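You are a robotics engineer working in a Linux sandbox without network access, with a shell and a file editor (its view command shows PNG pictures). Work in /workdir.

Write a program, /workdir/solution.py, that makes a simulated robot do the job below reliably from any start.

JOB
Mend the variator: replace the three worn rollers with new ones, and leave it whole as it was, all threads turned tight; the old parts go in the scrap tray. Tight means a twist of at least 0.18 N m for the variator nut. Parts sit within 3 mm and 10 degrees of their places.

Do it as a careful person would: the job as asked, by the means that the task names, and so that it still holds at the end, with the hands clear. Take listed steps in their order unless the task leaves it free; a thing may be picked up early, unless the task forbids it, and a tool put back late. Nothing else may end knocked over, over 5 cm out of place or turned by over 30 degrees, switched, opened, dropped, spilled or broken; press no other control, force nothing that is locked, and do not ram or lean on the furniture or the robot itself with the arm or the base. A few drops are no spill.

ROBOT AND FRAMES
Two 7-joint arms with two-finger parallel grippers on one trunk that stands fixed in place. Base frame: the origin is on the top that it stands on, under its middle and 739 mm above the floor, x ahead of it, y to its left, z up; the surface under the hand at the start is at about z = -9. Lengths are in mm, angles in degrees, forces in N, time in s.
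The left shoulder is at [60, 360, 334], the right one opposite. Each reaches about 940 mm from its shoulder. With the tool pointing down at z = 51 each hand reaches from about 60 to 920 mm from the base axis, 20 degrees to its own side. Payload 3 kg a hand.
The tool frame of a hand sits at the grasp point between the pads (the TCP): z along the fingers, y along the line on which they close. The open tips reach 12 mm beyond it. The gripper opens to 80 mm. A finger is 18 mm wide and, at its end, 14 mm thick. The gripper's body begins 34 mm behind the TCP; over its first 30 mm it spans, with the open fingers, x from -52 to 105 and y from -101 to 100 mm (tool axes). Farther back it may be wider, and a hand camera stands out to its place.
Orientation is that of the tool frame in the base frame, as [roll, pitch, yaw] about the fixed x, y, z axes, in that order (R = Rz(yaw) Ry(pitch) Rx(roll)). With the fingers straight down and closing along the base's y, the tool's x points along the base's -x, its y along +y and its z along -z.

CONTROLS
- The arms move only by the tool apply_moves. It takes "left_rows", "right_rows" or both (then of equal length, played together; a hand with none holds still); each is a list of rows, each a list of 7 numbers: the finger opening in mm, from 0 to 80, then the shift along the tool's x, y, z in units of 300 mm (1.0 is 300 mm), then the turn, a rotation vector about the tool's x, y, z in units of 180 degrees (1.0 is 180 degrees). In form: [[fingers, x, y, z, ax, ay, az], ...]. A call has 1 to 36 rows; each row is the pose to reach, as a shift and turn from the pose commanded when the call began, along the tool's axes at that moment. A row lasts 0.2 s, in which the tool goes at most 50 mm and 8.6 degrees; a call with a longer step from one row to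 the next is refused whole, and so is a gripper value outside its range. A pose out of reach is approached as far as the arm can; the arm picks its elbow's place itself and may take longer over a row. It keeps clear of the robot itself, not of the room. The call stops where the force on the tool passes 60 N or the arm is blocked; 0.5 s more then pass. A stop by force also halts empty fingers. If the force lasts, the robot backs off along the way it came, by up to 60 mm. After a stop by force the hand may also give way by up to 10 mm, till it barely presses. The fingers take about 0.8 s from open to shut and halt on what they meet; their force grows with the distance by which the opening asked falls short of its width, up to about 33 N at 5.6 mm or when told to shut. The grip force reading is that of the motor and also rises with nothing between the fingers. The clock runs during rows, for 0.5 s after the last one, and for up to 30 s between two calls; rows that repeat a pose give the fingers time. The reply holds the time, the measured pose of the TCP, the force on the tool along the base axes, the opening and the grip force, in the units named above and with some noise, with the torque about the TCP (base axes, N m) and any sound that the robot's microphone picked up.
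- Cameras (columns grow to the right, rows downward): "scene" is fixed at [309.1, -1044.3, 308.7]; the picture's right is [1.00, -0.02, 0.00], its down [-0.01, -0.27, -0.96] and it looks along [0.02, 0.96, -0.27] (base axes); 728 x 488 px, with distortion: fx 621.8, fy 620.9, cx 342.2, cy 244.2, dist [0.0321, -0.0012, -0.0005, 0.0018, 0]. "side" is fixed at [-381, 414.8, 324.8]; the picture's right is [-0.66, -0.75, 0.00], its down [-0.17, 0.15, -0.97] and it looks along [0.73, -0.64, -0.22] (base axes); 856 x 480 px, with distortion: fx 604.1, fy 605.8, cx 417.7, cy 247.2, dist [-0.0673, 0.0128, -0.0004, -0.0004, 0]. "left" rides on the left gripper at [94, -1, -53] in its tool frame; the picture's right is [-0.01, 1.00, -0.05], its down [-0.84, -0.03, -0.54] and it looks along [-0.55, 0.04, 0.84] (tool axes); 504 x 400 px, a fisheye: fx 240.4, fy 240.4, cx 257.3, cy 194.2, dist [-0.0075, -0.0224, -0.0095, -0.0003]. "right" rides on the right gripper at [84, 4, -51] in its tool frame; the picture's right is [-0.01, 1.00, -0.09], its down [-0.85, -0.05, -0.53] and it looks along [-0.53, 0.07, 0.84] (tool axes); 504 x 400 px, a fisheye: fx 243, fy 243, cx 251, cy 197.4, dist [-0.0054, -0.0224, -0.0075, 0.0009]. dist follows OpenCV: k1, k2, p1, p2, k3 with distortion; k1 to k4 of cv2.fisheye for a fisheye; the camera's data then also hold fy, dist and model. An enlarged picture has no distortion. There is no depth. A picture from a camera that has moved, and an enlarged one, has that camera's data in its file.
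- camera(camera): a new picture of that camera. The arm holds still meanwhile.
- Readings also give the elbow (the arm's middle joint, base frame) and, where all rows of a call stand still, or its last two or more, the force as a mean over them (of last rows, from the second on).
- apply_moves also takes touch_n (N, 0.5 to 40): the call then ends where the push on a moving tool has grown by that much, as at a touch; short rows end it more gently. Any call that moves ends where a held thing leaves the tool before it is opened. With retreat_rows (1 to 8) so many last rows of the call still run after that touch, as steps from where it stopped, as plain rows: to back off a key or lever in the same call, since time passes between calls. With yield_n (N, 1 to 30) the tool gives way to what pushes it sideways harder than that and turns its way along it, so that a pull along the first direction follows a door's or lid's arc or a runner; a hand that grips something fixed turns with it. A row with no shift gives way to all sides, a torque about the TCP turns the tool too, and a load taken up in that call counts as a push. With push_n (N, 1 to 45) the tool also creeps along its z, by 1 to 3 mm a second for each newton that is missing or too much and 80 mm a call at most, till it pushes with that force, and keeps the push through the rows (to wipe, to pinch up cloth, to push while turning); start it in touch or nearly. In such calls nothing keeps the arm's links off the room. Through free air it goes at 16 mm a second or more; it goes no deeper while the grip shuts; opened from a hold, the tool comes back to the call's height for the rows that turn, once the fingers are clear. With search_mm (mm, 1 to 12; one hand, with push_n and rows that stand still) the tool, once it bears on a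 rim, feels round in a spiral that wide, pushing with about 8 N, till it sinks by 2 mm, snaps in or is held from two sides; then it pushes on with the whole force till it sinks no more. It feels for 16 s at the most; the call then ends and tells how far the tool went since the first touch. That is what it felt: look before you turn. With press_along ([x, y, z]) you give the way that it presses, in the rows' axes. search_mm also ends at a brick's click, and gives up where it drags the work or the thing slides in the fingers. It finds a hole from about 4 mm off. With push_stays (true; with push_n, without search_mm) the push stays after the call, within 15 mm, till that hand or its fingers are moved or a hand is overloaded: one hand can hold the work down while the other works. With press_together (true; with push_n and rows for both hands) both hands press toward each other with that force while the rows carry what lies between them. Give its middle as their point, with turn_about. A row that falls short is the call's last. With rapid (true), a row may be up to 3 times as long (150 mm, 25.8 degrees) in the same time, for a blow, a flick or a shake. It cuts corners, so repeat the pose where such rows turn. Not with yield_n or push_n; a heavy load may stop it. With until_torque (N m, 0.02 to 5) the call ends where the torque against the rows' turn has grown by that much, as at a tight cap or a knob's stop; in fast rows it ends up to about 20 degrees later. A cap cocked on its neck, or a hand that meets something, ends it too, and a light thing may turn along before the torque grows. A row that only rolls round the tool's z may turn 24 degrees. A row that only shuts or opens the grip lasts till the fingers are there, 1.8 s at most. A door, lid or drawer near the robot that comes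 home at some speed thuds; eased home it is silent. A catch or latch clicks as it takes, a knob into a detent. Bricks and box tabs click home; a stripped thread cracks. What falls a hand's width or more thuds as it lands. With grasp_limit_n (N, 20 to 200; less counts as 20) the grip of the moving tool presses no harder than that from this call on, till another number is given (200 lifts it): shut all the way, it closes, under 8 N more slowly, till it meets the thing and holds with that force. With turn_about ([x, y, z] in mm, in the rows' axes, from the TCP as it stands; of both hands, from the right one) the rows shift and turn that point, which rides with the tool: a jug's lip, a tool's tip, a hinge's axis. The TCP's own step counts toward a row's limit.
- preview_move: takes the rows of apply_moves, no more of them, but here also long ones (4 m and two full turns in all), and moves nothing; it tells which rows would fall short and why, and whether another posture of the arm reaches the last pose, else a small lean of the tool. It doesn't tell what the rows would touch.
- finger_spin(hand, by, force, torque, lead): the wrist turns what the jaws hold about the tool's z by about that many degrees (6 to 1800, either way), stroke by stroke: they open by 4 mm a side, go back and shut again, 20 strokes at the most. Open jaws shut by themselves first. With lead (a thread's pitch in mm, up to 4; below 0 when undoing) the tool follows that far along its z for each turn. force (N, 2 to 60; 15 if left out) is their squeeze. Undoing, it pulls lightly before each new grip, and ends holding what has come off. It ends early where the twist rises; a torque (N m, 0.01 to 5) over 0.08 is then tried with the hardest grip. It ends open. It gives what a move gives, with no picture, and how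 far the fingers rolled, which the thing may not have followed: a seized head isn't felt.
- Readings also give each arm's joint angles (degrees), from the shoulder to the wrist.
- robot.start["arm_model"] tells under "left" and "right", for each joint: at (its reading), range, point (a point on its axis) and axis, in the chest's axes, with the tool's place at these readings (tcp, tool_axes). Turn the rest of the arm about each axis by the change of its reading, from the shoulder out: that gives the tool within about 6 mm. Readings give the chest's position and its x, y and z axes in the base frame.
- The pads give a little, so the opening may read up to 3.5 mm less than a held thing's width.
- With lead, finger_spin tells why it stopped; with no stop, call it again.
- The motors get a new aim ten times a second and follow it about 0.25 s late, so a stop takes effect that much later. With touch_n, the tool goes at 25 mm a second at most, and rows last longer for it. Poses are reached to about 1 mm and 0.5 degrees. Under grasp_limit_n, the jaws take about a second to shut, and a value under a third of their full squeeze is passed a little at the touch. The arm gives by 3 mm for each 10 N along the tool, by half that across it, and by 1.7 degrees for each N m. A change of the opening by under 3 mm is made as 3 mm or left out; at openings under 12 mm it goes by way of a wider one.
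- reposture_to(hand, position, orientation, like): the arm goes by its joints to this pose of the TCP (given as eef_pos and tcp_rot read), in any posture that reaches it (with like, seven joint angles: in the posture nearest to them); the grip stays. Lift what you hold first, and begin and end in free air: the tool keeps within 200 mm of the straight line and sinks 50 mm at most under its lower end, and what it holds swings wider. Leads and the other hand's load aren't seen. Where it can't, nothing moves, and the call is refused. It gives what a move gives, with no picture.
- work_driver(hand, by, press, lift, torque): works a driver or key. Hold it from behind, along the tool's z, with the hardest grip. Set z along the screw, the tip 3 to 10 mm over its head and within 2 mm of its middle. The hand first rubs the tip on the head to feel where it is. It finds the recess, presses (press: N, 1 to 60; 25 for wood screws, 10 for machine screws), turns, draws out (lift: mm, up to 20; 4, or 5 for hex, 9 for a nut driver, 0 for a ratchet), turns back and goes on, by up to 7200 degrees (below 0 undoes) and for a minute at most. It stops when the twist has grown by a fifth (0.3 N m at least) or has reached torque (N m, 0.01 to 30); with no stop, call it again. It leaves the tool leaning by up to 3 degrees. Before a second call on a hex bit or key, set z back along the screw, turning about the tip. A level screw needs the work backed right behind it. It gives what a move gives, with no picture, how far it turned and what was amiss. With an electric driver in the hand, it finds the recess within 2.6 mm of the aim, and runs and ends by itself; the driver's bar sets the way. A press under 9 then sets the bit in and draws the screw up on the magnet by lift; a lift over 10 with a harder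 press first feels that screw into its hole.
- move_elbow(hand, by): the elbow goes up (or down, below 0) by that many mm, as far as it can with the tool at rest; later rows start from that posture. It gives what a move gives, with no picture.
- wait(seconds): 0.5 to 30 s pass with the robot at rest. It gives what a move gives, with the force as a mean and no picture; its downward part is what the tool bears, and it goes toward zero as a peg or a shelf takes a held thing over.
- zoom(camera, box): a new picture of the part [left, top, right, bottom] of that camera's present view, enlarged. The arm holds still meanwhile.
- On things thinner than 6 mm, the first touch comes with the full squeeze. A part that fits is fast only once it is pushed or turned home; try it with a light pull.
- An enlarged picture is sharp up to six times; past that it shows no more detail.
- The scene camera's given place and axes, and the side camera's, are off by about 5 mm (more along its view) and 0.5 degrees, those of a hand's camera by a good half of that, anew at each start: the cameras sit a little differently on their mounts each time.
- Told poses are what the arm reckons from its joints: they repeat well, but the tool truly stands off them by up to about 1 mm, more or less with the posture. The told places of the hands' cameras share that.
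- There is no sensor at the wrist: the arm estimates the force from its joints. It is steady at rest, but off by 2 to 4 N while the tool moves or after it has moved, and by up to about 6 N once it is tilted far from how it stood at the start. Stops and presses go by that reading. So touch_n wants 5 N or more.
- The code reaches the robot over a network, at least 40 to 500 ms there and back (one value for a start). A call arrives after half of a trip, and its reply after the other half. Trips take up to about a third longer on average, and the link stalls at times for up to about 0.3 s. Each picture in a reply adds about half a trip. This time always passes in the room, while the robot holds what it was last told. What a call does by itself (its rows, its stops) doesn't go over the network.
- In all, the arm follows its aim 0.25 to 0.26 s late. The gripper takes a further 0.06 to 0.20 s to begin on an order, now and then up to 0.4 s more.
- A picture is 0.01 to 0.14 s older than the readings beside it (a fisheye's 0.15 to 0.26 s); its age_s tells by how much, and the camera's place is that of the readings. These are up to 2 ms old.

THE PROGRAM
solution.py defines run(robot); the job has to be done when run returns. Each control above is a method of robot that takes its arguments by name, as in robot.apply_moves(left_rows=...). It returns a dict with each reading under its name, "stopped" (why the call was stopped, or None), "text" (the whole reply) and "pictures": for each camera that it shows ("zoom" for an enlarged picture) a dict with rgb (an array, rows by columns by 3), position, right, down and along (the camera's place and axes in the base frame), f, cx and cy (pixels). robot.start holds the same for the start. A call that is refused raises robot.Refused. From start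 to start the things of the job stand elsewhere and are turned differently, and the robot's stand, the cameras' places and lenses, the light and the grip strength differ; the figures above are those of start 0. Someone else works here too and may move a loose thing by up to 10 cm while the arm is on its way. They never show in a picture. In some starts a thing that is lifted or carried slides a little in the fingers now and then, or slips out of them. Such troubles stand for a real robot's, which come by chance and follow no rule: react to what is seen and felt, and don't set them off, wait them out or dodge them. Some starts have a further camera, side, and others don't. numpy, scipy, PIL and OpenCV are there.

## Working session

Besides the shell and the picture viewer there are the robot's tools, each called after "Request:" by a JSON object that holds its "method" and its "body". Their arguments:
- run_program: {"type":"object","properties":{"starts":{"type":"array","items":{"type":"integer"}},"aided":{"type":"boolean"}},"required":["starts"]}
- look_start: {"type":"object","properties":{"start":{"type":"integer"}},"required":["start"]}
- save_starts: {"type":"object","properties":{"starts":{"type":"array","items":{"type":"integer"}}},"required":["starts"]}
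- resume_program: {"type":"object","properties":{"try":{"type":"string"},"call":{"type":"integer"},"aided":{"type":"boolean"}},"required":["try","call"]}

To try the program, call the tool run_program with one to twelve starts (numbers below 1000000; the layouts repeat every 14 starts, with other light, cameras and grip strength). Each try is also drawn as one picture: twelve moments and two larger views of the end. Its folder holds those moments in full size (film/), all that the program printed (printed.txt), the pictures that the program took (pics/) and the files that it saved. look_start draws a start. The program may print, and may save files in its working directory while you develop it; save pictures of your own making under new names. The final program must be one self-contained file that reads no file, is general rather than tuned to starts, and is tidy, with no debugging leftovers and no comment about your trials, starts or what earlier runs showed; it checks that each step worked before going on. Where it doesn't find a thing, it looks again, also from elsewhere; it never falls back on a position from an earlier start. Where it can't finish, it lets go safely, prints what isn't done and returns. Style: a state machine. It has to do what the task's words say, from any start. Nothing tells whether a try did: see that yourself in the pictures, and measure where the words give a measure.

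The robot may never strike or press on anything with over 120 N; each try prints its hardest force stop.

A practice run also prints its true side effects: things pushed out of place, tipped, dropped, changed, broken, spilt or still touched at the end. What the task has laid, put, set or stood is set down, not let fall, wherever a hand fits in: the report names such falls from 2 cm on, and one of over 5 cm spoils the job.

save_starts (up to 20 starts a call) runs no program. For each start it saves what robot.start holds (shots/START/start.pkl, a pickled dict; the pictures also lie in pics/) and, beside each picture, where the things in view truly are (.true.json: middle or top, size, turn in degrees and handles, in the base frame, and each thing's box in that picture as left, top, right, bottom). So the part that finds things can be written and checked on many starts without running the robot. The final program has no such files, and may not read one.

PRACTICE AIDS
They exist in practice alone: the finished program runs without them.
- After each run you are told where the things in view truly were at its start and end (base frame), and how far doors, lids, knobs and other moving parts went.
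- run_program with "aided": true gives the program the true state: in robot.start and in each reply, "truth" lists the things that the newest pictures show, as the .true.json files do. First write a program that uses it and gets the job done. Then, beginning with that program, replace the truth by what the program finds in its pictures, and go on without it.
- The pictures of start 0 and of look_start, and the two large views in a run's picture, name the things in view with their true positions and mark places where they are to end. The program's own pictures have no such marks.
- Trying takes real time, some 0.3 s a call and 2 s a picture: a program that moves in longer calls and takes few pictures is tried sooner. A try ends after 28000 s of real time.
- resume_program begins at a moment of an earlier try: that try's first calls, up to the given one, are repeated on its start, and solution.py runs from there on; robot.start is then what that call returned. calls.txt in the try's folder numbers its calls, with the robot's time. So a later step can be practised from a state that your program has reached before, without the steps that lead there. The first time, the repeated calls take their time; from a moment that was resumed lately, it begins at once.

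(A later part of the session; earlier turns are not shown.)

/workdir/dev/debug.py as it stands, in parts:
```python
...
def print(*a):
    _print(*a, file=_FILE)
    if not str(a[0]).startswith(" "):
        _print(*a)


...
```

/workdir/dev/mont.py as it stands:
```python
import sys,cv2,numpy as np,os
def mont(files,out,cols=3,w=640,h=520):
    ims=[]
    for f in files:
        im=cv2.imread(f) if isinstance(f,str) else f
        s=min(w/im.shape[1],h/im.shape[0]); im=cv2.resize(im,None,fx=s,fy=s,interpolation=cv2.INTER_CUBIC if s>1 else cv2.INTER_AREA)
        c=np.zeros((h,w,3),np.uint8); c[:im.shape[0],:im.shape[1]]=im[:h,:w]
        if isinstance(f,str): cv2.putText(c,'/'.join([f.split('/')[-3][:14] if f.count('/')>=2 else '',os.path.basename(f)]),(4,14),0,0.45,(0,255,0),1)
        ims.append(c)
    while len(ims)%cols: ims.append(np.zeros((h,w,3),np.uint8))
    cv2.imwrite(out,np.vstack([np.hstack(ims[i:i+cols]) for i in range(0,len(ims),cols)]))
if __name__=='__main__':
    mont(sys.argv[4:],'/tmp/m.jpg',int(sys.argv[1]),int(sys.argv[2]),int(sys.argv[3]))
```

```bash
cd /workdir && cat dev/p2_arm.py && cat dev/debug.py && cat dev/t_common.py && cat dev/show.py && cat dev/x_survey.py; ls dev runs shots | head -150; nproc
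```

```text
# ------------------------------------------------------------------------------- the arms

class Setback(Exception):
    """A step did not work; the job takes stock and tries again."""


def pointing(place, yaw, lean=0.0):
    """A tool pose with the fingers down. The camera faces the yaw, and a lean lifts it."""
    return Pose(place, about("z", yaw) @ np.diag([-1.0, 1.0, -1.0]) @ about("y", lean))


def facing(tool):
    return heading(tool.R[:, 1]) - 90


def leaning(tool):
    return math.degrees(math.asin(tool.R[2, 0]))


def gap(a, b):
    """The distance and the angle between two poses."""
    return np.linalg.norm(a.p - b.p), np.linalg.norm(to_vector(a.R.T @ b.R))


def between(start, end, step, turn=8.0):
    """Poses that lead straight from one to another, at most a step and a turn apart."""
    distance, angle = gap(start, end)
    count = max(1, math.ceil(distance / step), math.ceil(angle / turn))
    swing = to_vector(start.R.T @ end.R)
    return [Pose(start.p + share * (end.p - start.p), start.R @ from_vector(share * swing))
            for share in np.arange(1, count + 1) / count]


class Arm:
    """One arm with its gripper and its camera."""

    STRIDE = 30.0       # length of a row in free air
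    TOUCH = 7.0         # the rise in force that counts as a touch

    def __init__(self, robot, side, space):
        self.robot, self.side, self.space = robot, side, space
        self.headroom = 380.0
        self.read(robot.start)
        self.opening = 80.0
        self.lens = robot.start["pictures"][side]
        self.mount = self.pose.inverse() @ camera_pose(self.lens)
        model = robot.start["arm_model"][side]
        self.shoulder = np.add(robot.start["chest position"], model["point"][0])
        self.sense = 1 if side == "left" else -1
        self.twists = sorted(self.sense * end for end in model["range"][6])

    def read(self, reply):
        def reading(name):
            return reply[f"{self.side}_{name}"]

        self.pose = Pose(reading("eef_pos"), about("xyz", reading("tcp_rot")))
        self.width, self.joints = reading("width"), reading("joint angles")
        self.push, self.torque = reading("contact_force")[2], reading("moment")[2]

    def rows(self, poses):
        steps = [self.pose.inverse() @ pose for pose in poses]
        return [[self.opening, *(step.p / 300), *(to_vector(step.R) / 180)] for step in steps]

    def send(self, rows, **limits):
        """Plays rows; tells whether they ran to their end."""
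        reply = self.robot.apply_moves(**{f"{self.side}_rows": np.array(rows).tolist()}, **limits)
        self.read(reply)
        return not reply["stopped"]

    def reaches(self, poses):
        try:
            reply = self.robot.preview_move(
                **{f"{self.side}_rows": np.array(self.rows(poses)).tolist()})
        except self.robot.Refused:
            return False
        return "fall short" not in reply["text"]

    def follow(self, corners, step=STRIDE):
        """Goes through free air by way of these poses."""
        poses = [pose for start, end in zip([self.pose] + corners, corners)
                 for pose in between(start, end, step)] + corners[-1:]
        for first in range(0, len(poses), 20):
            leg = poses[first:first + 20]
            if not self.send(self.rows(leg)) or max(gap(self.pose, leg[-1])) > 4:
                raise Setback(f"the {self.side} arm was held up")

    def move(self, goal, step=15.0):
        self.follow([goal], step)

    def creep(self, goal, step=1.5):
        """Goes slowly toward a pose; tells whether it got there without a touch."""
        while True:
            poses = between(self.pose, goal, step)
            if not self.send(self.rows(poses[:36]), touch_n=self.TOUCH):
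                return False
            if len(poses) <= 36:
                return True

    def jaws(self, opening):
        self.opening = float(opening)
        self.send(self.rows([self.pose] * 2))

    def roll(self, angle, advance=0.0, step=20.0, **limits):
        """Turns about the tool's z while it advances along it; tells whether nothing stopped it."""
        count = math.ceil(abs(angle) / step)
        return self.send([[self.opening, 0, 0, share * advance / 300, 0, 0, share * angle / 180]
                          for share in np.arange(1, count + 1) / count], **limits)

    def easy_yaw(self, place):
        """The yaw at which the wrist is in the middle of its range over a place."""
        return heading(place - self.shoulder) + np.mean(self.twists)

    def swing(self, pose, twist, swivel=0.0):
        """Goes to a pose by the joints, with about this twist of the wrist and of the upper arm."""
        azimuth = heading(pose.p - self.shoulder)
        twist = np.clip(twist, self.twists[0] + 45, self.twists[1] - 45)
        like = [-self.sense * azimuth - swivel, 10, swivel, 120, 0, 55, self.sense * twist]
        try:
            self.read(self.robot.reposture_to(
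                hand=self.side, position=pose.p.tolist(), like=[float(angle) for angle in like],
                orientation=Rotation.from_matrix(pose.R).as_euler("xyz", True).tolist()))
        except self.robot.Refused:
            return False
        return max(gap(self.pose, pose)) < 5

    def approach(self, pose, height):
        """The way from the arm's free space to a pose, by way of a point at a height over it."""
        return [Pose(np.clip(pose.p, *self.space), pose.R),
                pose.at_height(max(pose.p[2], height)), pose]

    def travel(self, options, height):
        """Goes to the first pose of the first option whose poses are all in reach."""
        self.follow(self.approach(self.pose, self.headroom)[1::-1])
        self.headroom = height
        for swivel, option in itertools.product((0, -35, 35), options):
            stage, *route = self.approach(option[0], height)
            twist = facing(stage) - heading(option[0].p - self.shoulder)
            for twist in dict.fromkeys(nearest_turn(twist, np.mean(self.twists) + slack)
                                       for slack in (0, -45, 45)):
                if self.swing(stage, twist, swivel) and self.reaches(route + option[1:]):
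                    self.follow(route)
                    return option
        raise Setback(f"the {self.side} arm does not reach {options[0][0].p.round()}")

    def look(self, points=None):
        """A view from the hand's camera, enlarged to the given points."""
        camera = self.pose @ self.mount
        if points is None:
            picture = self.robot.camera(camera=self.side)["pictures"][self.side]
        else:
            pixels = project(self.lens, camera.inverse().place(points))
            size = np.array(np.shape(self.lens["rgb"])[1::-1]) - 1
            low, high = np.clip(pixels.min(0), 0, size), np.clip(pixels.max(0), 0, size)
            side = np.clip((high - low).max(), 60, size.min())
            corner = np.clip((low + high - side) / 2, 0, size - side)
            box = [int(v) for v in (*corner, *(corner + side))]
            picture = self.robot.zoom(camera=self.side, box=box)["pictures"]["zoom"]
        return View(picture, camera, self.pose, self.width)

    def overhead(self, eye, yaw=0.0, lean=33.0):
        """The tool pose that puts the camera at a place, looking down."""
        tool = pointing(eye, yaw, lean)
        return tool.shifted(-tool.R @ self.mount.p)


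# ============================================================ DEBUG WRAPPER (not in final build)
import pickle as _pickle, time as _time, traceback as _tb
np.set_printoptions(precision=1, suppress=True, linewidth=200)
_LOG = {"views": [], "matches": []}
_TRUTH = []
_FILE = open("log.txt", "w", buffering=1)
_print = print


def print(*a):
    _print(*a, file=_FILE)
    if not str(a[0]).startswith(" "):
        _print(*a)


class _Spy:
    def __init__(self, robot):
        self._r, self.start, self.Refused, self.n = robot, robot.start, robot.Refused, 0

    def __getattr__(self, name):
        def call(**kw):
            global _TRUTH
            self.n += 1
            side = kw.get("hand") or kw.get("camera") or ("left" if "left_rows" in kw else "right")
            extra = {k: v for k, v in kw.items() if not k.endswith("_rows") and k not in ("hand", "camera", "position", "orientation", "like")}
            try:
                r = getattr(self._r, name)(**kw)
            except self.Refused as e:
                print(f"  #{self.n} {name} REFUSED {e}")
                raise
            if r.get("truth") and r.get("pictures"):
                _TRUTH = r["truth"]
            if name == "preview_move":
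                if "fall short" in r["text"]:
                    print(f"  #{self.n} preview: {r['text'].split('short: ')[1].replace('(1 is at the shoulder)', '').split(' posture')[0][:130]}")
            elif "time_s" in r and side + "_eef_pos" in r:
                p = Pose(r[side + "_eef_pos"], about("xyz", r[side + "_tcp_rot"]))
                sound = [l for l in r["text"].split("\n") if "sound" in l.lower() or "heard" in l.lower()]
                print(f"  #{self.n} {side[0]} {name[:5]}{len(kw.get(side + '_rows', []))} t{r['time_s']} {p.p} y{nearest_turn(facing(p), 0):.1f} l{leaning(p):.1f}"
                      f" w{r[side + '_width']} F{np.array(r[side + '_contact_force'])} Mz{r[side + '_moment'][2]}"
                      f" J{np.array(r[side + '_joint angles']).round().astype(int).tolist()} {extra or ''} {(r['stopped'] or '')[:75]} {sound or ''}")
            return r
        return call


_look, _match, _run = Arm.look, match, run


def _spy_look(self, points=None):
    v = _look(self, points)
    v.index = len(_LOG["views"])
    v.call = self.robot.n
    v.truth = _TRUTH
    _LOG["views"].append(dict(picture={k: x for k, x in v.picture.items() if k != "rgb"}, call=v.call,
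                              camera=(v.camera.p, v.camera.R), tool=(v.tool.p, v.tool.R), width=self.width, truth=_TRUTH))
    return v


def match(view, shape, guesses, radius, spread, *a, **k):
    t = _time.process_time()
    score, pose = _match(view, shape, guesses, radius, spread, *a, **k)
    who = "<".join(f.name for f in _tb.extract_stack()[-2:-4:-1])
    print(f"  #{view.call} v{view.index} m{len(_LOG['matches'])} {who} score {score:.2f} at {pose.p} off {pose.p - guesses[0].p}"
          f" yaw {pose.yaw:.1f} tilt {pose.tilt:.1f} ({_time.process_time() - t:.1f}s)")
    _LOG["matches"].append(dict(view=view.index, shape=dict(shape.__dict__, lie=(shape.lie.p, shape.lie.R)), guesses=[(g.p, g.R) for g in guesses], radius=radius,
                                spread=spread, a=a, k=k, score=score, pose=(pose.p, pose.R), who=who, open=np.packbits(view.open)))
    return score, pose


Arm.look = _spy_look


def run(robot):
    try:
        _run(_Spy(robot))
    finally:
        _pickle.dump(_LOG, open("percept.pkl", "wb"))
import sys,pickle,time,glob,os
sys.path.insert(0,'/workdir/dev')
for _f in ('p1_vision','p2_arm','p3_job'):
    if os.path.exists(f'/workdir/dev/{_f}.py'): exec(compile(open(f'/workdir/dev/{_f}.py').read(),f'/workdir/dev/{_f}.py','exec'))
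from mont import mont
np.set_printoptions(precision=2,suppress=True,linewidth=160)
class Try:
    """the views and matches of a debug run"""
    def __init__(s,folder):
        s.dir=folder if os.path.isdir(folder) else '/workdir/runs/'+folder
        s.name=os.path.basename(s.dir.rstrip('/'))
        d=pickle.load(open(s.dir+'/percept.pkl','rb')); s.views,s.matches=d['views'],d['matches']
        s.files=sorted([f for f in glob.glob(s.dir+'/pics/*.png') if not os.path.basename(f).startswith('000_')],key=lambda f:int(os.path.basename(f).split('_')[0]))
        s.files=s.files[len(s.files)-len(s.views):]
    def view(s,i):
        v=s.views[i]; pic=dict(v['picture'],rgb=cv2.imread(s.files[i])[...,::-1])
        return View(pic,Pose(*v['camera']),Pose(*v['tool']),v['width'])
    def match(s,j):
        m=s.matches[j]; v=s.view(m['view']); sh=Shape.__new__(Shape); sh.__dict__.update(m['shape']); sh.lie=Pose(*sh.lie)
        v.open=np.unpackbits(m['open'])[:v.open.size].reshape(v.open.shape)
        return v,sh,Pose(*m['pose']),m
    def draw(s,j):
        v,sh,p,m=s.match(j); return overlay(v,[(sh,p)],text=f"{s.name} m{j} {m['who'][:18]} {m['score']:.2f}")
def overlay(view,items=(),z=2,text=''):
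    im=np.clip(view.rgb[...,::-1],0,255).astype(np.uint8).copy()
    im[view.open==0]=(im[view.open==0]*0.8+np.array([0,0,35])).astype(np.uint8)
    im=cv2.resize(im,None,fx=z,fy=z,interpolation=cv2.INTER_CUBIC)
    for shape,pose in items:
        _,_,px,_=view.edges(shape,pose)
        for x,y in px: cv2.circle(im,(int(round((x+.5)*z-.5)),int(round((y+.5)*z-.5))),2,(0,255,0),-1)
    cv2.putText(im,text,(4,30),0,1.1,(0,255,255),2)
    return im
"""show.py run m3 m4 v7 ... [run2 m1 ...] -> /tmp/m.jpg"""
import sys; sys.path.insert(0,'/workdir/dev')
from t_common import *
ims=[]
for a in sys.argv[1:]:
    if a[0]=='m': ims.append(T.draw(int(a[1:])))
    elif a[0]=='v': ims.append(overlay(T.view(int(a[1:])),text=f'{T.name} {a}'))
    else: T=Try(a)
n=len(ims); cols=min(n,3) if n<=6 else 4 if n<=12 else 6
w=520 if n<=6 else 420 if n<=12 else 300
mont(ims,'/tmp/m.jpg',cols,w,w)


def run(robot):
    L, R = Arm(robot, "left"), Arm(robot, "right")
    R.travel([[pointing((300, -640, 450), 0)]], 380)
    L.travel([[L.overhead(np.array([320, -90, 470.]))]], 380)
    view = L.look()
    T = view.truth + robot.start['truth']
    print(' ',[(t['name'], t.get('centre'), t.get('yaw'), t.get('size')) for t in T if t['name'] in ('variator pulley', 'scrap tray', 'blue roller board') and 'centre' in t])
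    table = -5.0
    D = Design(1.0)
    for tag, z, col, size, hole in (("base", 10, blueness, (145, 145), 62), ("board", 8, blueness, (213, 222), 0), ("tray", 25, redness, (152, 120), 0)):
        found = find_slabs(view, (280, -100, table + z), 520, col, size, hole, 3)
        print(' ',tag, [(round(float(s), 2), p.p, round(p.yaw)) for s, p in found])
        if tag == "base": base = found[0][1].at_height(table)
        if tag == "board": board = found[0][1]
        if tag == "tray": tp = found[0][1].p - (0, 0, 10)
    v = L.look(base.place(drum(100, 0, 60)))
    sc, pose = match(v, D.variator[4], [base.turned("z", q + d).raised(z) for q in (0, 90, 180, 270) for d in (-4, 0, 4) for z in (-14, 0, 14)], 14, (3, 3, 10, 1, 1, 3), cell=0.8)
    base = Pose(base.p, about("z", pose.yaw))
    L.travel([[L.overhead(board.p + (-15, 0, 330))]], 140)
    v = L.look(Pose(board.p).place(drum(160, 0, 0)))
    rollers = [t for t in v.truth if t['name'] == 'cream roller' and t['centre'][2] < 25]
    easy = L.easy_yaw(base.p)
    S = []
    for turn, height in ((110, 225), (110, 135), (0, 135), (0, 225), (-110, 225), (-110, 135)):
        goal = pointing(base.p + UP * height, easy + turn)
        try:
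            if S and abs(nearest_turn(facing(L.pose) - facing(goal), 0)) < 2: L.move(goal, 30)
            else: L.travel([[goal]], 130)
        except Setback as e:
            print("SETBACK", e); continue
        v = L.look(base.place(drum(80, 10, 60)))
        sc, pose = match(v, D.variator[4], [base.raised(z) for z in range(-12, 13, 4)], 16, (3, 3, 5, 1, 1, 2), cell=0.6)
        S.append((v, pose))
    mount, scale, V = calibrate(L.mount, S)
    print(" CAL", (mount.p - L.mount.p), to_vector(mount.R @ L.mount.R.T).round(2).tolist(), round(scale, 4), V.p, V.yaw)
    L.mount = mount; D = Design(scale)
    g = D.parts["gear"]
    top = V.p[2] + g.seat + g.height + FINGER_TIP
    L.jaws(32 * scale)
    L.move(pointing(V.p, facing(L.pose)).at_height(top + 22))
    L.creep(L.pose.at_height(top + 5), 3)
    L.creep(L.pose.at_height(top - 9), 0.6)
    print(" TOUCH", L.pose.p[2] - top, "table", L.pose.p[2] - top + V.p[2])
    L.move(L.pose.raised(50))
    L.jaws(18)
    for a, r in zip((60, 180, 300), rollers):
        seat = V @ D.seat(a)
        az = heading(tp - L.shoulder)
        for tag, options in (("SEAT", [[pointing(seat.p + UP * z, V.yaw + a, 28) for z in (80, 15)]]),
                             ("TRAY", [[pointing(tp + UP * z, az + 180, l) for z in (80, 20)] for l in (0, 20, 35, 50)]),
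                             ("ROLLER", [[pointing(np.array(r['centre']) + UP * z, nearest_turn(r['yaw'], 0, 180), l) for z in (70, 15)] for l in (28, 0)])):
            try:
                o = L.travel(options, 135)
                print(" ",tag, a, "ok lean", round(leaning(o[0])), L.joints)
                if tag == "ROLLER": L.look(Pose(r['centre']).place(drum(40, -10, 10)))
                if tag == "TRAY" and a == 60: L.look()
            except Setback as e:
                print(tag, "SETBACK", e)
dev:
base.py
build.sh
debug.py
geo_fit.py
kin.py
mont.py
p1_vision.py
p2_arm.py
show.py
t_common.py
vis0.py
x_reach.py
x_survey.py

runs:
002_start0
003_start0
004_start0
005_start0
006_start0
007_start0
008_start0
010_start11
010_start2
011_start10
011_start11
011_start12
011_start2
011_start6
011_start7
012_start0
013_start0

shots:
0
1
10
11
12
13
14
16
2
21
3
30
4
5
6
7
8
9
2
```

```bash
cd /workdir && python3 dev/show.py 011_start2 v0 v2 011_start7 v0 v2 011_start12 v0 v2 && cat dev/mont.py && python3 - <<'E'
import json,glob
for s in range(14):
    T={}
    for f in sorted(glob.glob(f'/workdir/shots/{s}/pics/*.true.json')):
        d=json.load(open(f))
        L=d if isinstance(d,list) else d.get('things',d)
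        for t in L:
            key=(t['name'],tuple(t.get('centre',t.get('top',[0]))))
            T[key]=t
    if s==0:
        for k,t in T.items(): print({a:b for a,b in t.items() if a!='box'})
E
```

```text
import sys,cv2,numpy as np,os
def mont(files,out,cols=3,w=640,h=520):
    ims=[]
    for f in files:
        im=cv2.imread(f) if isinstance(f,str) else f
        s=min(w/im.shape[1],h/im.shape[0]); im=cv2.resize(im,None,fx=s,fy=s,interpolation=cv2.INTER_CUBIC if s>1 else cv2.INTER_AREA)
        c=np.zeros((h,w,3),np.uint8); c[:im.shape[0],:im.shape[1]]=im[:h,:w]
        if isinstance(f,str): cv2.putText(c,'/'.join([f.split('/')[-3][:14] if f.count('/')>=2 else '',os.path.basename(f)]),(4,14),0,0.45,(0,255,0),1)
        ims.append(c)
    while len(ims)%cols: ims.append(np.zeros((h,w,3),np.uint8))
    cv2.imwrite(out,np.vstack([np.hstack(ims[i:i+cols]) for i in range(0,len(ims),cols)]))
if __name__=='__main__':
    mont(sys.argv[4:],'/tmp/m.jpg',int(sys.argv[1]),int(sys.argv[2]),int(sys.argv[3]))
{'name': 'variator pulley', 'centre': [221.0, -129.0, 37.0], 'size': [145.0, 145.0, 92.0], 'yaw': -48.0, 'tilt': 0, 'foot_top_z': [-9.0, 83.0]}
{'name': 'cream roller', 'centre': [242.0, -152.0, 35.0], 'size': [19.0, 19.0, 14.0], 'yaw': -48.0, 'tilt': 90, 'foot_top_z': [25.0, 45.0]}
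{'name': 'cream roller', 'centre': [243.0, 121.0, 9.0], 'size': [19.0, 19.0, 14.0], 'yaw': -177.0, 'tilt': 90, 'foot_top_z': [-1.0, 19.0]}
{'name': 'cream roller', 'centre': [227.0, 211.0, 9.0], 'size': [19.0, 19.0, 14.0], 'yaw': -3.0, 'tilt': 90, 'foot_top_z': [-1.0, 19.0]}
{'name': 'cream roller', 'centre': [228.0, 159.0, 9.0], 'size': [19.0, 19.0, 14.0], 'yaw': -160.0, 'tilt': 90, 'foot_top_z': [-1.0, 19.0]}
{'name': 'ramp plate', 'centre': [221.0, -129.0, 50.0], 'size': [101.0, 101.0, 16.0], 'yaw': -48.0, 'tilt': 0, 'foot_top_z': [42.0, 58.0]}
{'name': 'starter gear', 'centre': [221.0, -129.0, 63.0], 'size': [38.0, 38.0, 9.0], 'yaw': -48.0, 'tilt': 0, 'foot_top_z': [58.0, 67.0]}
{'name': 'thick washer', 'centre': [221.0, -129.0, 69.0], 'size': [27.0, 26.0, 5.0], 'yaw': -48.0, 'tilt': 0, 'foot_top_z': [67.0, 72.0]}
{'name': 'variator nut', 'centre': [221.0, -129.0, 76.0], 'size': [18.0, 21.0, 9.0], 'yaw': -48.0, 'tilt': 0, 'foot_top_z': [72.0, 81.0]}
{'name': 'worn roller', 'centre': [211.0, -159.0, 35.0], 'size': [19.0, 19.0, 14.0], 'yaw': -108.0, 'tilt': 90, 'foot_top_z': [25.0, 45.0]}
{'name': 'scrap tray', 'top': [370.0, -458.0, -6.0], 'size': [150.0, 113.0], 'yaw': -103.0}
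{'name': 'red towel', 'centre': [646.0, -456.0, 11.0], 'corners': [[724.0, -529.0, -8.0], [688.0, -381.0, 12.0], [536.0, -414.0, -6.0], [532.0, -470.0, 9.0]], 'top_z': 54.0, 'own_corners': [[659.0, -456.0, -8.0], [536.0, -414.0, -6.0], [621.0, -529.0, -5.0], [717.0, -460.0, -9.0]], 'lies_open': 0.2}
{'name': 'variator leaflet', 'centre': [610.0, -95.0, 118.0], 'size': [403.0, 185.0, 254.0], 'yaw': -78.0, 'tilt': 0, 'foot_top_z': [-9.0, 245.0]}
{'name': 'scrap tray', 'centre': [370.0, -458.0, 7.0], 'size': [156.0, 119.0, 33.0], 'yaw': -103.0, 'tilt': 0, 'foot_top_z': [-9.0, 24.0]}
{'name': 'black rag', 'centre': [530.0, 188.0, 8.0], 'corners': [[567.0, 145.0, -7.0], [580.0, 234.0, 3.0], [478.0, 203.0, 11.0], [483.0, 172.0, 2.0]], 'top_z': 31.0, 'own_corners': [[580.0, 234.0, 3.0], [536.0, 219.0, -9.0], [564.0, 198.0, 15.0], [577.0, 185.0, -9.0]], 'lies_open': 0.23}
{'name': 'blue roller board', 'centre': [329.0, 138.0, 0.0], 'size': [213.0, 222.0, 19.0], 'yaw': -76.0, 'tilt': 0, 'foot_top_z': [-9.0, 10.0]}
```

View /tmp/m.jpg

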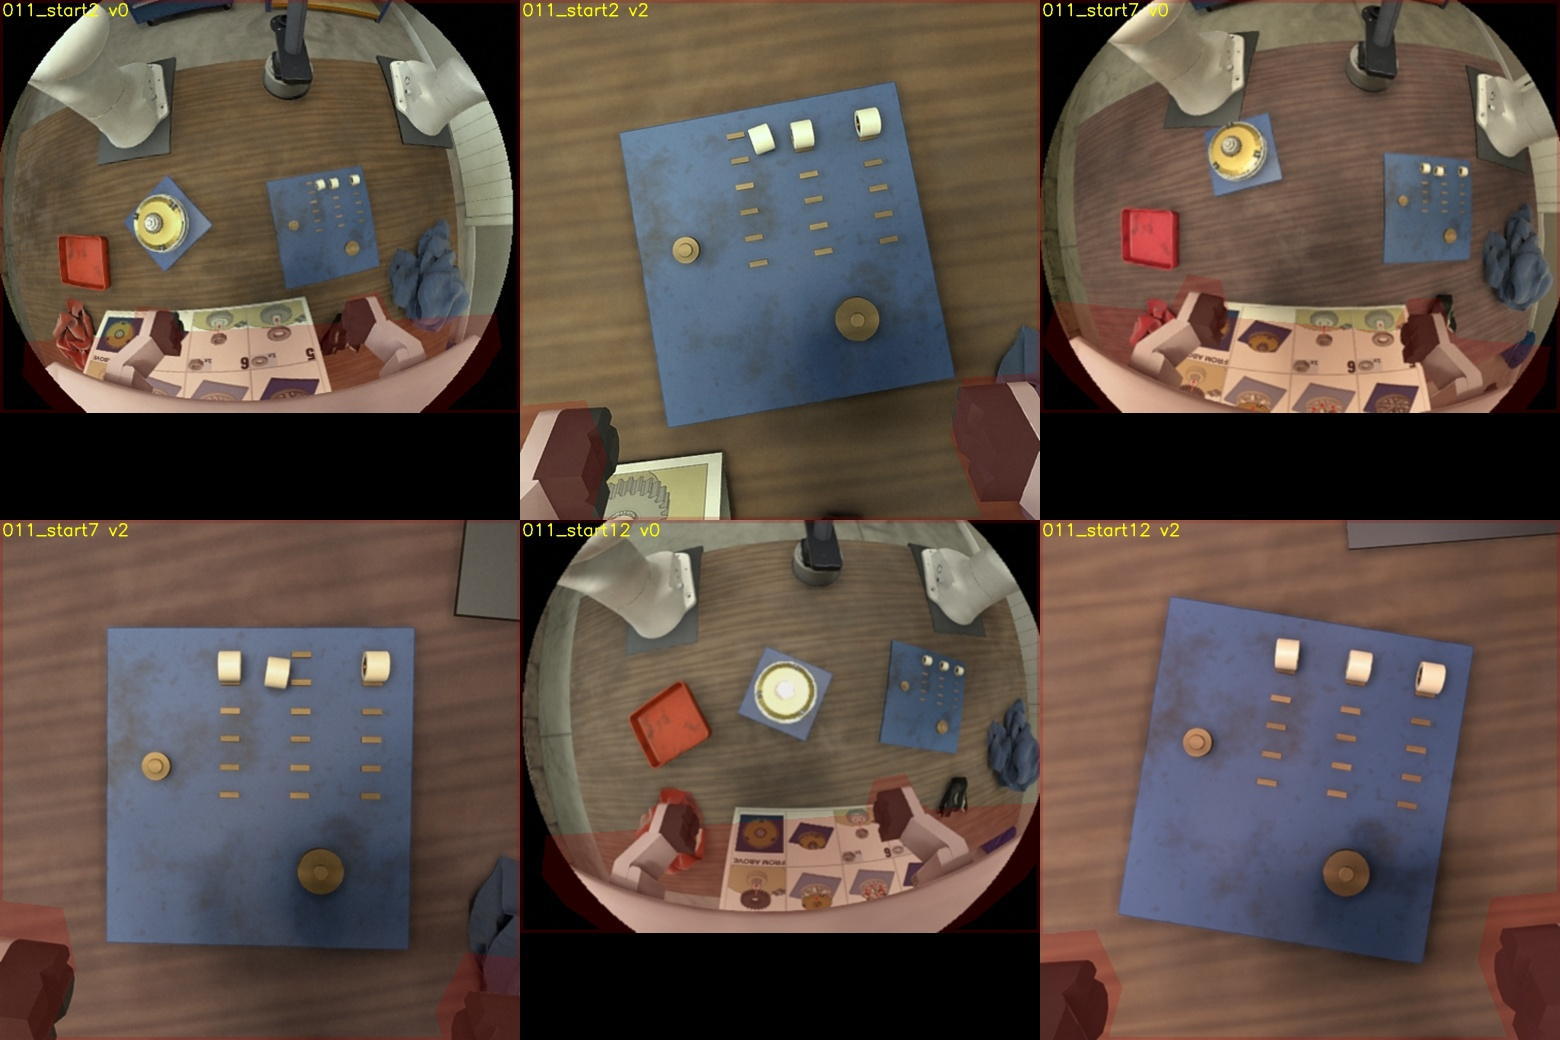

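```bash
cd /workdir && ls runs/008_start0 runs/013_start0; cut -c1-220 runs/008_start0/printed.txt | tail -45; echo; cut -c1-200 runs/007_start0/printed.txt | tail -32
```

```text
runs/008_start0:
calls.txt
film
film.png
pics
printed.txt
solution.py

runs/013_start0:
calls.txt
film
film.png
log.txt
percept.pkl
pics
printed.txt
solution.py
 t 186.8 [ 222.9 -126.2  103.7] [-180.0, 0.1, -159.8] cmd [ 222.8 -126.8  104. ] F [ 0.6  0.8 -1.7] M [-0.04, -0.1, -0.06] w 17.7 33.1 J [100.4, 19.6, -27.2, 134.4, 17.9, 29.3, 79.0] None
touch t 190.6 [ 223.1 -126.6   93.9] [179.9, 0.1, -159.8] cmd [ 223.1 -126.6   93.9] F [0.2 2.3 0.1] M [-0.09, -0.06, 0.0] w 17.7 32.7 J [99.6, 21.0, -26.1, 134.1, 19.1, 28.4, 78.2] stopped in row 16 (left hand): the for
   TRUTH [('pulley', [223.0, -126.0, 37.0], -47.0, 0, [-9.0, 83.0]), ('nut', [223.0, -126.0, 85.0], 50.0, 0, [80.0, 89.0])]
turned t 195.3 [ 222.5 -126.2   92.8] [179.8, 0.0, -40.4] cmd [ 222.8 -126.8   91.9] F [-4.1  2.4  3.2] M [0.15, 0.02, 0.02] w 17.7 32.9 J [53.6, 19.6, 16.6, 134.6, -11.9, 26.9, -140.5] None
regrip t 200.9 [ 223.3 -126.3   92. ] [-179.8, -0.1, -160.1] cmd [ 222.8 -126.8   91.9] F [ 0.9  2.1 -1.5] M [-0.19, 0.16, -0.02] w 17.7 32.9 J [97.8, 20.9, -24.4, 134.3, 18.9, 27.6, 77.9] None
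   TRUTH [('pulley', [223.0, -127.0, 37.0], -47.0, 0, [-9.0, 83.0]), ('nut', [223.0, -127.0, 84.0], 169.0, 0, [79.0, 88.0])]
turned t 204.8 [ 222.6 -126.5   90.9] [-179.9, 0.1, -40.4] cmd [ 222.8 -126.8   90.7] F [-1.1  3.5  1.2] M [-0.09, 0.06, -0.05] w 17.7 32.9 J [52.4, 20.1, 17.7, 134.4, -13.3, 27.2, -139.4] None
regrip t 210.1 [ 223.  -126.7   90.9] [180.0, -0.1, -160.4] cmd [ 222.8 -126.8   90.7] F [-0.7  0.8 -1.7] M [0.02, -0.07, 0.07] w 17.7 33.0 J [98.6, 21.4, -25.1, 134.0, 19.5, 27.9, 77.3] None
   TRUTH [('pulley', [223.0, -127.0, 37.0], -47.0, 0, [-9.0, 83.0]), ('nut', [223.0, -127.0, 82.0], -71.0, 0, [78.0, 87.0])]
turned t 214.2 [ 222.9 -126.7   89.5] [179.9, -0.1, -40.4] cmd [ 222.8 -126.8   89.5] F [-0.3  1.9 -1.5] M [-0.14, 0.01, -0.04] w 17.7 33.0 J [53.2, 20.2, 16.9, 134.4, -12.9, 26.6, -139.8] None
regrip t 219.6 [ 223.  -126.9   89.4] [-179.9, -0.2, -160.4] cmd [ 222.8 -126.8   89.5] F [-0.6  1.4  1.3] M [-0.08, 0.09, 0.02] w 17.7 33.1 J [99.4, 21.7, -25.9, 134.0, 20.7, 27.7, 76.3] None
turned t 223.2 [ 222.7 -126.7   88.2] [180.0, -0.1, -40.3] cmd [ 222.8 -126.8   88.3] F [ 0.   2.3 -0.2] M [-0.18, 0.03, -0.01] w 17.7 33.3 J [53.1, 20.4, 16.9, 134.4, -13.3, 26.6, -139.3] None
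regrip t 228.6 [ 222.8 -126.8   88.2] [-179.9, -0.3, -160.1] cmd [ 222.8 -126.8   88.3] F [ 0.3  0.7 -1. ] M [-0.14, 0.06, 0.04] w 17.7 33.5 J [99.6, 21.9, -25.9, 134.0, 21.2, 27.6, 76.2] None
turned t 231.7 [ 222.6 -126.7   87.2] [180.0, -0.1, -40.2] cmd [ 222.8 -126.8   87.1] F [0.4 1.1 0.1] M [0.08, -0.08, 0.04] w 17.7 33.1 J [51.6, 20.8, 18.3, 134.3, -14.6, 26.6, -138.2] None
regrip t 237.4 [ 223.1 -126.5   87.2] [-179.8, -0.3, -160.3] cmd [ 222.8 -126.8   87.1] F [ 0.1  2.4 -1.4] M [-0.16, 0.08, 0.07] w 17.7 32.6 J [99.2, 22.0, -25.6, 134.0, 21.3, 27.4, 76.0] None
   TRUTH [('pulley', [223.0, -127.0, 37.0], -47.0, 0, [-9.0, 83.0]), ('nut', [223.0, -127.0, 79.0], -71.0, 0, [74.0, 84.0])]
turned t 241.1 [ 222.4 -126.4   86. ] [-180.0, -0.1, -40.5] cmd [ 222.8 -126.8   85.9] F [-1.9  1.6 -0.8] M [-0.03, -0.03, 0.06] w 17.7 33.2 J [52.9, 20.8, 17.2, 134.4, -13.9, 26.3, -139.0] None
regrip t 246.5 [ 223.  -126.7   86.3] [-179.7, 0.1, -160.1] cmd [ 222.8 -126.8   85.9] F [-0.7  0.2 -0.3] M [0.17, -0.08, 0.04] w 17.7 33.2 J [100.0, 22.3, -26.2, 134.0, 21.3, 27.1, 76.3] None
turned t 249.6 [ 222.4 -126.4   85. ] [-179.8, 0.2, -40.5] cmd [ 222.8 -126.8   84.7] F [-2.3  3.1 -1.2] M [0.31, -0.01, 0.05] w 17.7 33.2 J [51.6, 21.1, 18.3, 134.1, -14.8, 26.7, -138.4] None
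regrip t 255.0 [ 223.3 -126.9   84.9] [-179.9, -0.2, -160.1] cmd [ 222.8 -126.8   84.7] F [-1.6  2.  -1. ] M [-0.1, -0.09, -0.01] w 17.7 32.6 J [98.4, 22.3, -24.8, 133.8, 20.7, 27.2, 76.6] None
turned t 257.1 [ 222.6 -126.4   84.6] [-179.9, -0.2, 85.5] cmd [ 222.6 -126.4   84.6] F [-0.6  2.1 -0.1] M [-0.04, 0.01, -0.27] w 17.7 33.2 J [76.7, 20.1, -4.8, 134.4, 3.8, 25.8, -25.7] stopped in row 8 (left hand): the 
   TRUTH [('pulley', [223.0, -126.0, 37.0], -52.0, 0, [-9.0, 83.0]), ('nut', [223.0, -126.0, 76.0], 56.0, 0, [72.0, 81.0])]
time_s: 257.1 | left_eef_pos: [222.6, -126.4, 84.6] | left_contact_force: [-0.6, 2.1, -0.1] | left_moment: [-0.04, 0.01, -0.27] | left_width: 17.7 | left joints allow a turn about the tool's z of: [230.0, -170.0] | stopp
wait t 258.5 [ 222.6 -126.4   84.6] [-179.9, -0.2, 85.7] cmd [ 222.6 -126.4   84.6] F [-1.   4.4  1. ] M [0.01, 0.0, -0.19] w 17.7 32.8 J [76.8, 20.1, -4.9, 134.4, 3.9, 25.8, -25.5] None
small t 259.4 [ 222.6 -126.4   84.6] [-179.9, -0.2, 84.7] cmd [ 222.6 -126.4   84.6] F [-0.7  1.5 -1.3] M [-0.01, -0.02, 0.18] w 17.7 32.6 J [76.6, 20.1, -4.7, 134.4, 3.7, 25.8, -26.4] None
small t 260.3 [ 222.6 -126.4   84.6] [-179.9, -0.2, 83.2] cmd [ 222.6 -126.4   84.6] F [0.4 2.3 0.2] M [-0.1, 0.12, 0.22] w 17.7 32.6 J [76.3, 20.1, -4.4, 134.4, 3.4, 25.8, -27.7] None
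small t 261.2 [ 222.5 -126.4   84.6] [-179.9, -0.2, 81.8] cmd [ 222.6 -126.4   84.6] F [ 0.3  2.1 -1.3] M [-0.06, 0.14, 0.19] w 17.7 32.7 J [75.9, 20.1, -4.1, 134.4, 3.2, 25.8, -29.0] None
small t 262.0 [ 222.6 -126.9   84.6] [-179.9, -0.2, 80.3] cmd [ 222.6 -126.4   84.6] F [-1.6  4.3 -0.2] M [-0.35, -0.04, 0.2] w 17.7 32.9 J [75.6, 20.1, -3.8, 134.3, 2.9, 25.8, -30.3] None
small t 262.9 [ 222.6 -126.9   84.6] [-179.9, -0.2, 78.9] cmd [ 222.6 -126.4   84.6] F [-0.7  1.1 -1. ] M [0.08, 0.01, 0.23] w 17.7 33.3 J [75.3, 20.1, -3.5, 134.3, 2.7, 25.8, -31.5] None
small t 263.8 [ 222.7 -126.8   84.6] [-179.9, -0.2, 77.5] cmd [ 222.6 -126.4   84.6] F [-0.6 -0.2  0.1] M [0.11, -0.05, 0.31] w 17.7 33.0 J [75.0, 20.1, -3.2, 134.3, 2.4, 25.8, -32.7] None
small t 264.7 [ 222.7 -126.7   84.6] [-179.9, -0.2, 76.0] cmd [ 222.6 -126.4   84.6] F [-0.4  2.4  1.7] M [0.11, 0.34, 0.29] w 17.7 33.2 J [74.7, 20.1, -2.9, 134.3, 2.1, 25.9, -34.0] None
small t 265.5 [ 222.7 -126.8   84.6] [-179.9, -0.2, 74.6] cmd [ 222.6 -126.4   84.6] F [-0.1  2.1  1.3] M [0.09, 0.1, 0.35] w 17.7 33.2 J [74.4, 20.1, -2.6, 134.3, 1.9, 25.9, -35.2] None
   TRUTH [('pulley', [223.0, -127.0, 37.0], -54.0, 0, [-9.0, 83.0]), ('nut', [223.0, -127.0, 76.0], 45.0, 0, [72.0, 81.0])]
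open t 267.3 [ 222.7 -126.8   84.6] [-179.9, -0.2, 73.9] cmd [ 222.6 -126.4   84.6] F [ 0.9  0.9 -1.1] M [-0.02, 0.18, 0.01] w 26.7 0.1 J [74.2, 20.1, -2.5, 134.3, 1.8, 25.8, -35.8] None
   TRUTH [('pulley', [223.0, -127.0, 37.0], -54.0, 0, [-9.0, 83.0]), ('nut', [223.0, -127.0, 76.0], 45.0, 0, [72.0, 81.0])]
time_s: 279.1 | left_eef_pos: [222.9, -126.6, 84.4] | left_contact_force: [-0.7, 1.3, -1.5] | left_mean force: [-0.61, 1.4, -1.43] | left_moment: [-0.15, 0.0, 0.06] | left_width: 28.8 | fingers rolled: 1.0 | strokes: 2 |
   TRUTH [('pulley', [223.0, -126.0, 37.0], -59.0, 0, [-9.0, 83.0]), ('nut', [223.0, -126.0, 76.0], 40.0, 0, [72.0, 81.0])]

[-0.45743904 -0.10560812 -0.88294759]
above t 323.8 [ 248.5 -120.7   67.9] [-179.9, -28.2, -167.0] cmd [ 248.6 -120.8   68. ] F [ 0.   1.1 -0.7] M [-0.13, -0.06, 0.1] w 17.4 0.1 J [59.2, 26.1, 3.6, 126.0, 39.7, 42.7, 42.5] None
u0 26.5 t 327.5 [ 249.  -121.    55.8] [-179.9, -28.2, -167.0] cmd [ 249.  -121.    55.8] F [1.8 1.7 0.3] M [-0.19, 0.12, 0.04] w 17.4 0.0 J [58.9, 27.9, 4.0, 125.4, 40.2, 41.6, 41.7] stopped in row 1
above t 329.9 [ 251.6 -119.5   68.2] [179.6, -28.0, -166.8] cmd [ 252.5 -119.9   68. ] F [ 1.   2.  -0.3] M [-0.16, 0.09, 0.0] w 17.4 0.0 J [59.0, 26.2, 3.4, 125.7, 38.8, 43.2, 43.0] None
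u0 30.5 t 333.7 [ 251.6 -119.9   54. ] [179.6, -28.0, -166.8] cmd [ 251.6 -119.9   54. ] F [ 1.8  1.6 -0.3] M [-0.05, 0.16, 0.16] w 17.4 0.0 J [58.7, 28.2, 3.8, 125.1, 39.4, 42.0, 42.1] stopped in row
above t 336.2 [ 250.4 -120.5   67.9] [-179.9, -28.2, -167.0] cmd [ 250.5 -120.4   68. ] F [-0.2  0.7 -0.6] M [0.01, 0.09, 0.04] w 17.4 0.0 J [58.6, 26.2, 3.9, 125.9, 39.3, 42.7, 42.5] None
u0 28.4 t 340.7 [ 250.9 -120.8   54.2] [-179.9, -28.2, -167.0] cmd [ 250.9 -120.8   54.2] F [ 0.9  1.7 -1.5] M [-0.13, 0.15, 0.18] w 17.4 0.0 J [58.3, 28.2, 4.3, 125.2, 39.8, 41.6, 41.6] stopped in ro
   TRUTH [('variat', [223.0, -127.0, 37.0], -47.0, 0), ('cream ', [244.0, -150.0, 35.0], -47.0, 90), ('cream ', [232.0, -96.0, 35.0], 73.0, 90), ('cream ', [192.0, -134.0, 35.0], -167.0, 90), ('worn r
grip t 343.5 [ 250.7 -120.    54.9] [-179.8, -27.8, -167.1] cmd [ 250.9 -120.8   54.7] F [-0.3  1.3 -1.2] M [-0.12, -0.03, 0.13] w 13.3 33.0 J [58.5, 27.9, 4.3, 125.6, 39.8, 41.2, 41.7] None
   TRUTH [('worn r', [201.0, -103.0, 35.0], 133.0, 90), ('worn r', [213.0, -157.0, 35.0], -107.0, 90), ('worn r', [253.0, -119.0, 35.0], 13.0, 90)]
lift t 346.4 [ 250.5 -120.2   85.1] [-179.8, -27.8, -167.1] cmd [ 250.9 -120.8   84.7] F [ 0.2  2.3 -0.3] M [-0.27, 0.0, 0.09] w 13.3 32.8 J [58.6, 23.7, 3.9, 126.6, 38.1, 43.9, 44.0] None
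   TRUTH [('worn r', [201.0, -103.0, 35.0], 133.0, 90), ('worn r', [213.0, -157.0, 35.0], -107.0, 90), ('worn r', [253.0, -120.0, 66.0], 13.0, 90)]
   TRUTH [('worn r', [201.0, -103.0, 35.0], 133.0, 90), ('worn r', [213.0, -157.0, 35.0], -107.0, 90), ('worn r', [253.0, -119.0, 35.0], 13.0, 90)]
tilt 0 0 t 366.0 [334.7  88.2  19.4] [179.8, -0.3, 13.9] cmd [334.7  88.2  19.4] F [-0.7  1.5 -0.9] M [-0.06, -0.01, 0.1] w 0.0 23.0 J [49.5, 20.2, -2.5, 155.4, 9.2, 4.2, -128.1] stopped in row 8 (lef
tilt 15 0 t 369.6 [335.4  88.   21.2] [180.0, -14.9, 14.2] cmd [335.4  88.   21.2] F [0.6 0.1 0.5] M [-0.06, 0.05, 0.0] w 0.0 24.4 J [87.0, 26.2, -34.3, 158.4, -3.5, -5.6, -106.1] stopped in row 3 (le
tilt 28 0 t 373.6 [335.5  88.6  19.9] [180.0, -28.0, 13.9] cmd [335.5  88.6  19.9] F [-1.4  1.8 -1.1] M [-0.16, -0.12, -0.02] w 0.0 23.6 J [110.5, 38.7, -46.7, 159.6, 4.3, -10.8, -99.0] stopped in row
tilt 45 0 t 379.8 [334.4  87.8  21.2] [-179.9, -45.1, 13.7] cmd [335.  88.   8.] F [-1.6  0.5 -1.2] M [-0.08, -0.12, -0.05] w 0.0 23.2 J [129.9, 58.3, -65.7, 152.2, -64.4, -6.4, -23.0] None
tilt -20 0 t 383.0 [334.4  87.8  21.2] [-179.9, -45.1, 13.7] cmd [335.  88.   8.] F [-1.6  0.4 -1.2] M [-0.08, -0.12, -0.04] w 0.0 23.9 J [129.9, 58.3, -65.7, 152.2, -64.4, -6.4, -23.0] None
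tilt 0 15 t 386.7 [324.9  84.2  25.7] [-167.5, -61.6, 14.5] cmd [324.9  84.2  25.7] F [-1.7  2.6  1.9] M [-0.21, 0.22, -0.31] w 0.0 23.2 J [125.3, 46.9, -50.4, 146.6, -49.0, 32.5, -30.6] stopped in ro
```

```bash
cd /workdir && python3 - <<'E'
import json,glob,math
for s in range(14):
    T={}
    for f in sorted(glob.glob(f'/workdir/shots/{s}/pics/*.true.json')):
        d=json.load(open(f))
        L=d if isinstance(d,list) else d.get('things',d)
        for t in L:
            if 'centre' in t: T[(t['name'],tuple(t['centre']))]=t
    g=lambda n:[t for t in T.values() if t['name']==n]
    v=g('variator pulley')[0]; b=g('blue roller board')[0]
    print(s,'V',v['centre'][:2],v['yaw'],'B',b['centre'][:2],b['size'][:2],v['size'][0],[ (g(n)[0]['foot_top_z'][0]-v['foot_top_z'][0]) if g(n) else None for n in ('ramp plate','starter gear','thick washer','variator nut')],
      [(int(t['centre'][0]),int(t['centre'][1]),int((t['yaw']+90)%180-90),int(math.hypot(t['centre'][0]-60,t['centre'][1]-360))) for t in sorted(g('cream roller'),key=lambda t:t['centre'][1]) if t['centre'][2]<25])
E
python3 -c "
import cv2,glob
for f in sorted(glob.glob('/workdir/runs/011_start2/pics/*.png'))[:7]: print(f,cv2.imread(f).shape)"
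```

```text
0 V [221.0, -129.0] -48.0 B [329.0, 138.0] [213.0, 222.0] 145.0 [51.0, 67.0, 76.0, 81.0] [(243, 121, 3, 301), (228, 159, 20, 261), (227, 211, -3, 223)]
1 V [376.0, -170.0] -26.0 B [278.0, 119.0] [206.0, 216.0] 141.0 [49.0, 65.0, 74.0, 78.0] [(208, 76, 18, 320), (191, 128, 19, 266), (196, 174, 10, 230)]
2 V [303.0, -273.0] -140.0 B [329.0, 47.0] [206.0, 215.0] 140.0 [49.0, 65.0, 73.0, 78.0] [(249, 37, 17, 374), (247, 66, 7, 348), (242, 112, 7, 307)]
3 V [310.0, -182.0] -120.0 B [288.0, 139.0] [218.0, 228.0] 148.0 [53.0, 70.0, 79.0, 83.0] [(205, 116, 3, 283), (217, 185, 18, 235), (201, 215, 3, 202)]
/workdir/runs/011_start2/pics/000_left.png (400, 504, 3)
/workdir/runs/011_start2/pics/000_right.png (400, 504, 3)
/workdir/runs/011_start2/pics/000_scene.png (488, 728, 3)
/workdir/runs/011_start2/pics/000_side.png (480, 856, 3)
/workdir/runs/011_start2/pics/006_left.png (400, 504, 3)
/workdir/runs/011_start2/pics/007_zoom.png (504, 504, 3)
/workdir/runs/011_start2/pics/011_zoom.png (504, 504, 3)Traceback (most recent call last):
  File "<stdin>", line 10, in <module>
IndexError: list index out of range
```

```bash
cd /workdir && ls runs/004_start0/pics/*.png | tail -12; ls runs/005_start0/pics/*.png runs/006_start0/pics/*.png runs/007_start0/pics/*.png | tr '\n' ' '; python3 dev/mont.py 4 400 400 $(ls runs/007_start0/pics/*.png | grep -v 000_ | tail -12)
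```

```text
runs/004_start0/pics/096_zoom.png
runs/004_start0/pics/097_zoom.png
runs/004_start0/pics/103_zoom.png
runs/004_start0/pics/109_zoom.png
runs/004_start0/pics/114_zoom.png
runs/004_start0/pics/119_zoom.png
runs/004_start0/pics/121_zoom.png
runs/004_start0/pics/123_zoom.png
runs/004_start0/pics/124_zoom.png
runs/004_start0/pics/125_zoom.png
runs/004_start0/pics/127_zoom.png
runs/004_start0/pics/129_zoom.png
runs/005_start0/pics/113_zoom.png runs/006_start0/pics/133_zoom.png runs/006_start0/pics/143_zoom.png runs/006_start0/pics/144_zoom.png runs/006_start0/pics/149_zoom.png runs/006_start0/pics/155_zoom.png runs/006_start0/pics/160_zoom.png runs/006_start0/pics/165_zoom.png runs/006_start0/pics/171_zoom.png runs/007_start0/pics/134_zoom.png runs/007_start0/pics/145_zoom.png runs/007_start0/pics/148_zoom.png runs/007_start0/pics/150_zoom.png runs/007_start0/pics/152_zoom.png runs/007_start0/pics/153_zoom.png runs/007_start0/pics/158_zoom.png 
```

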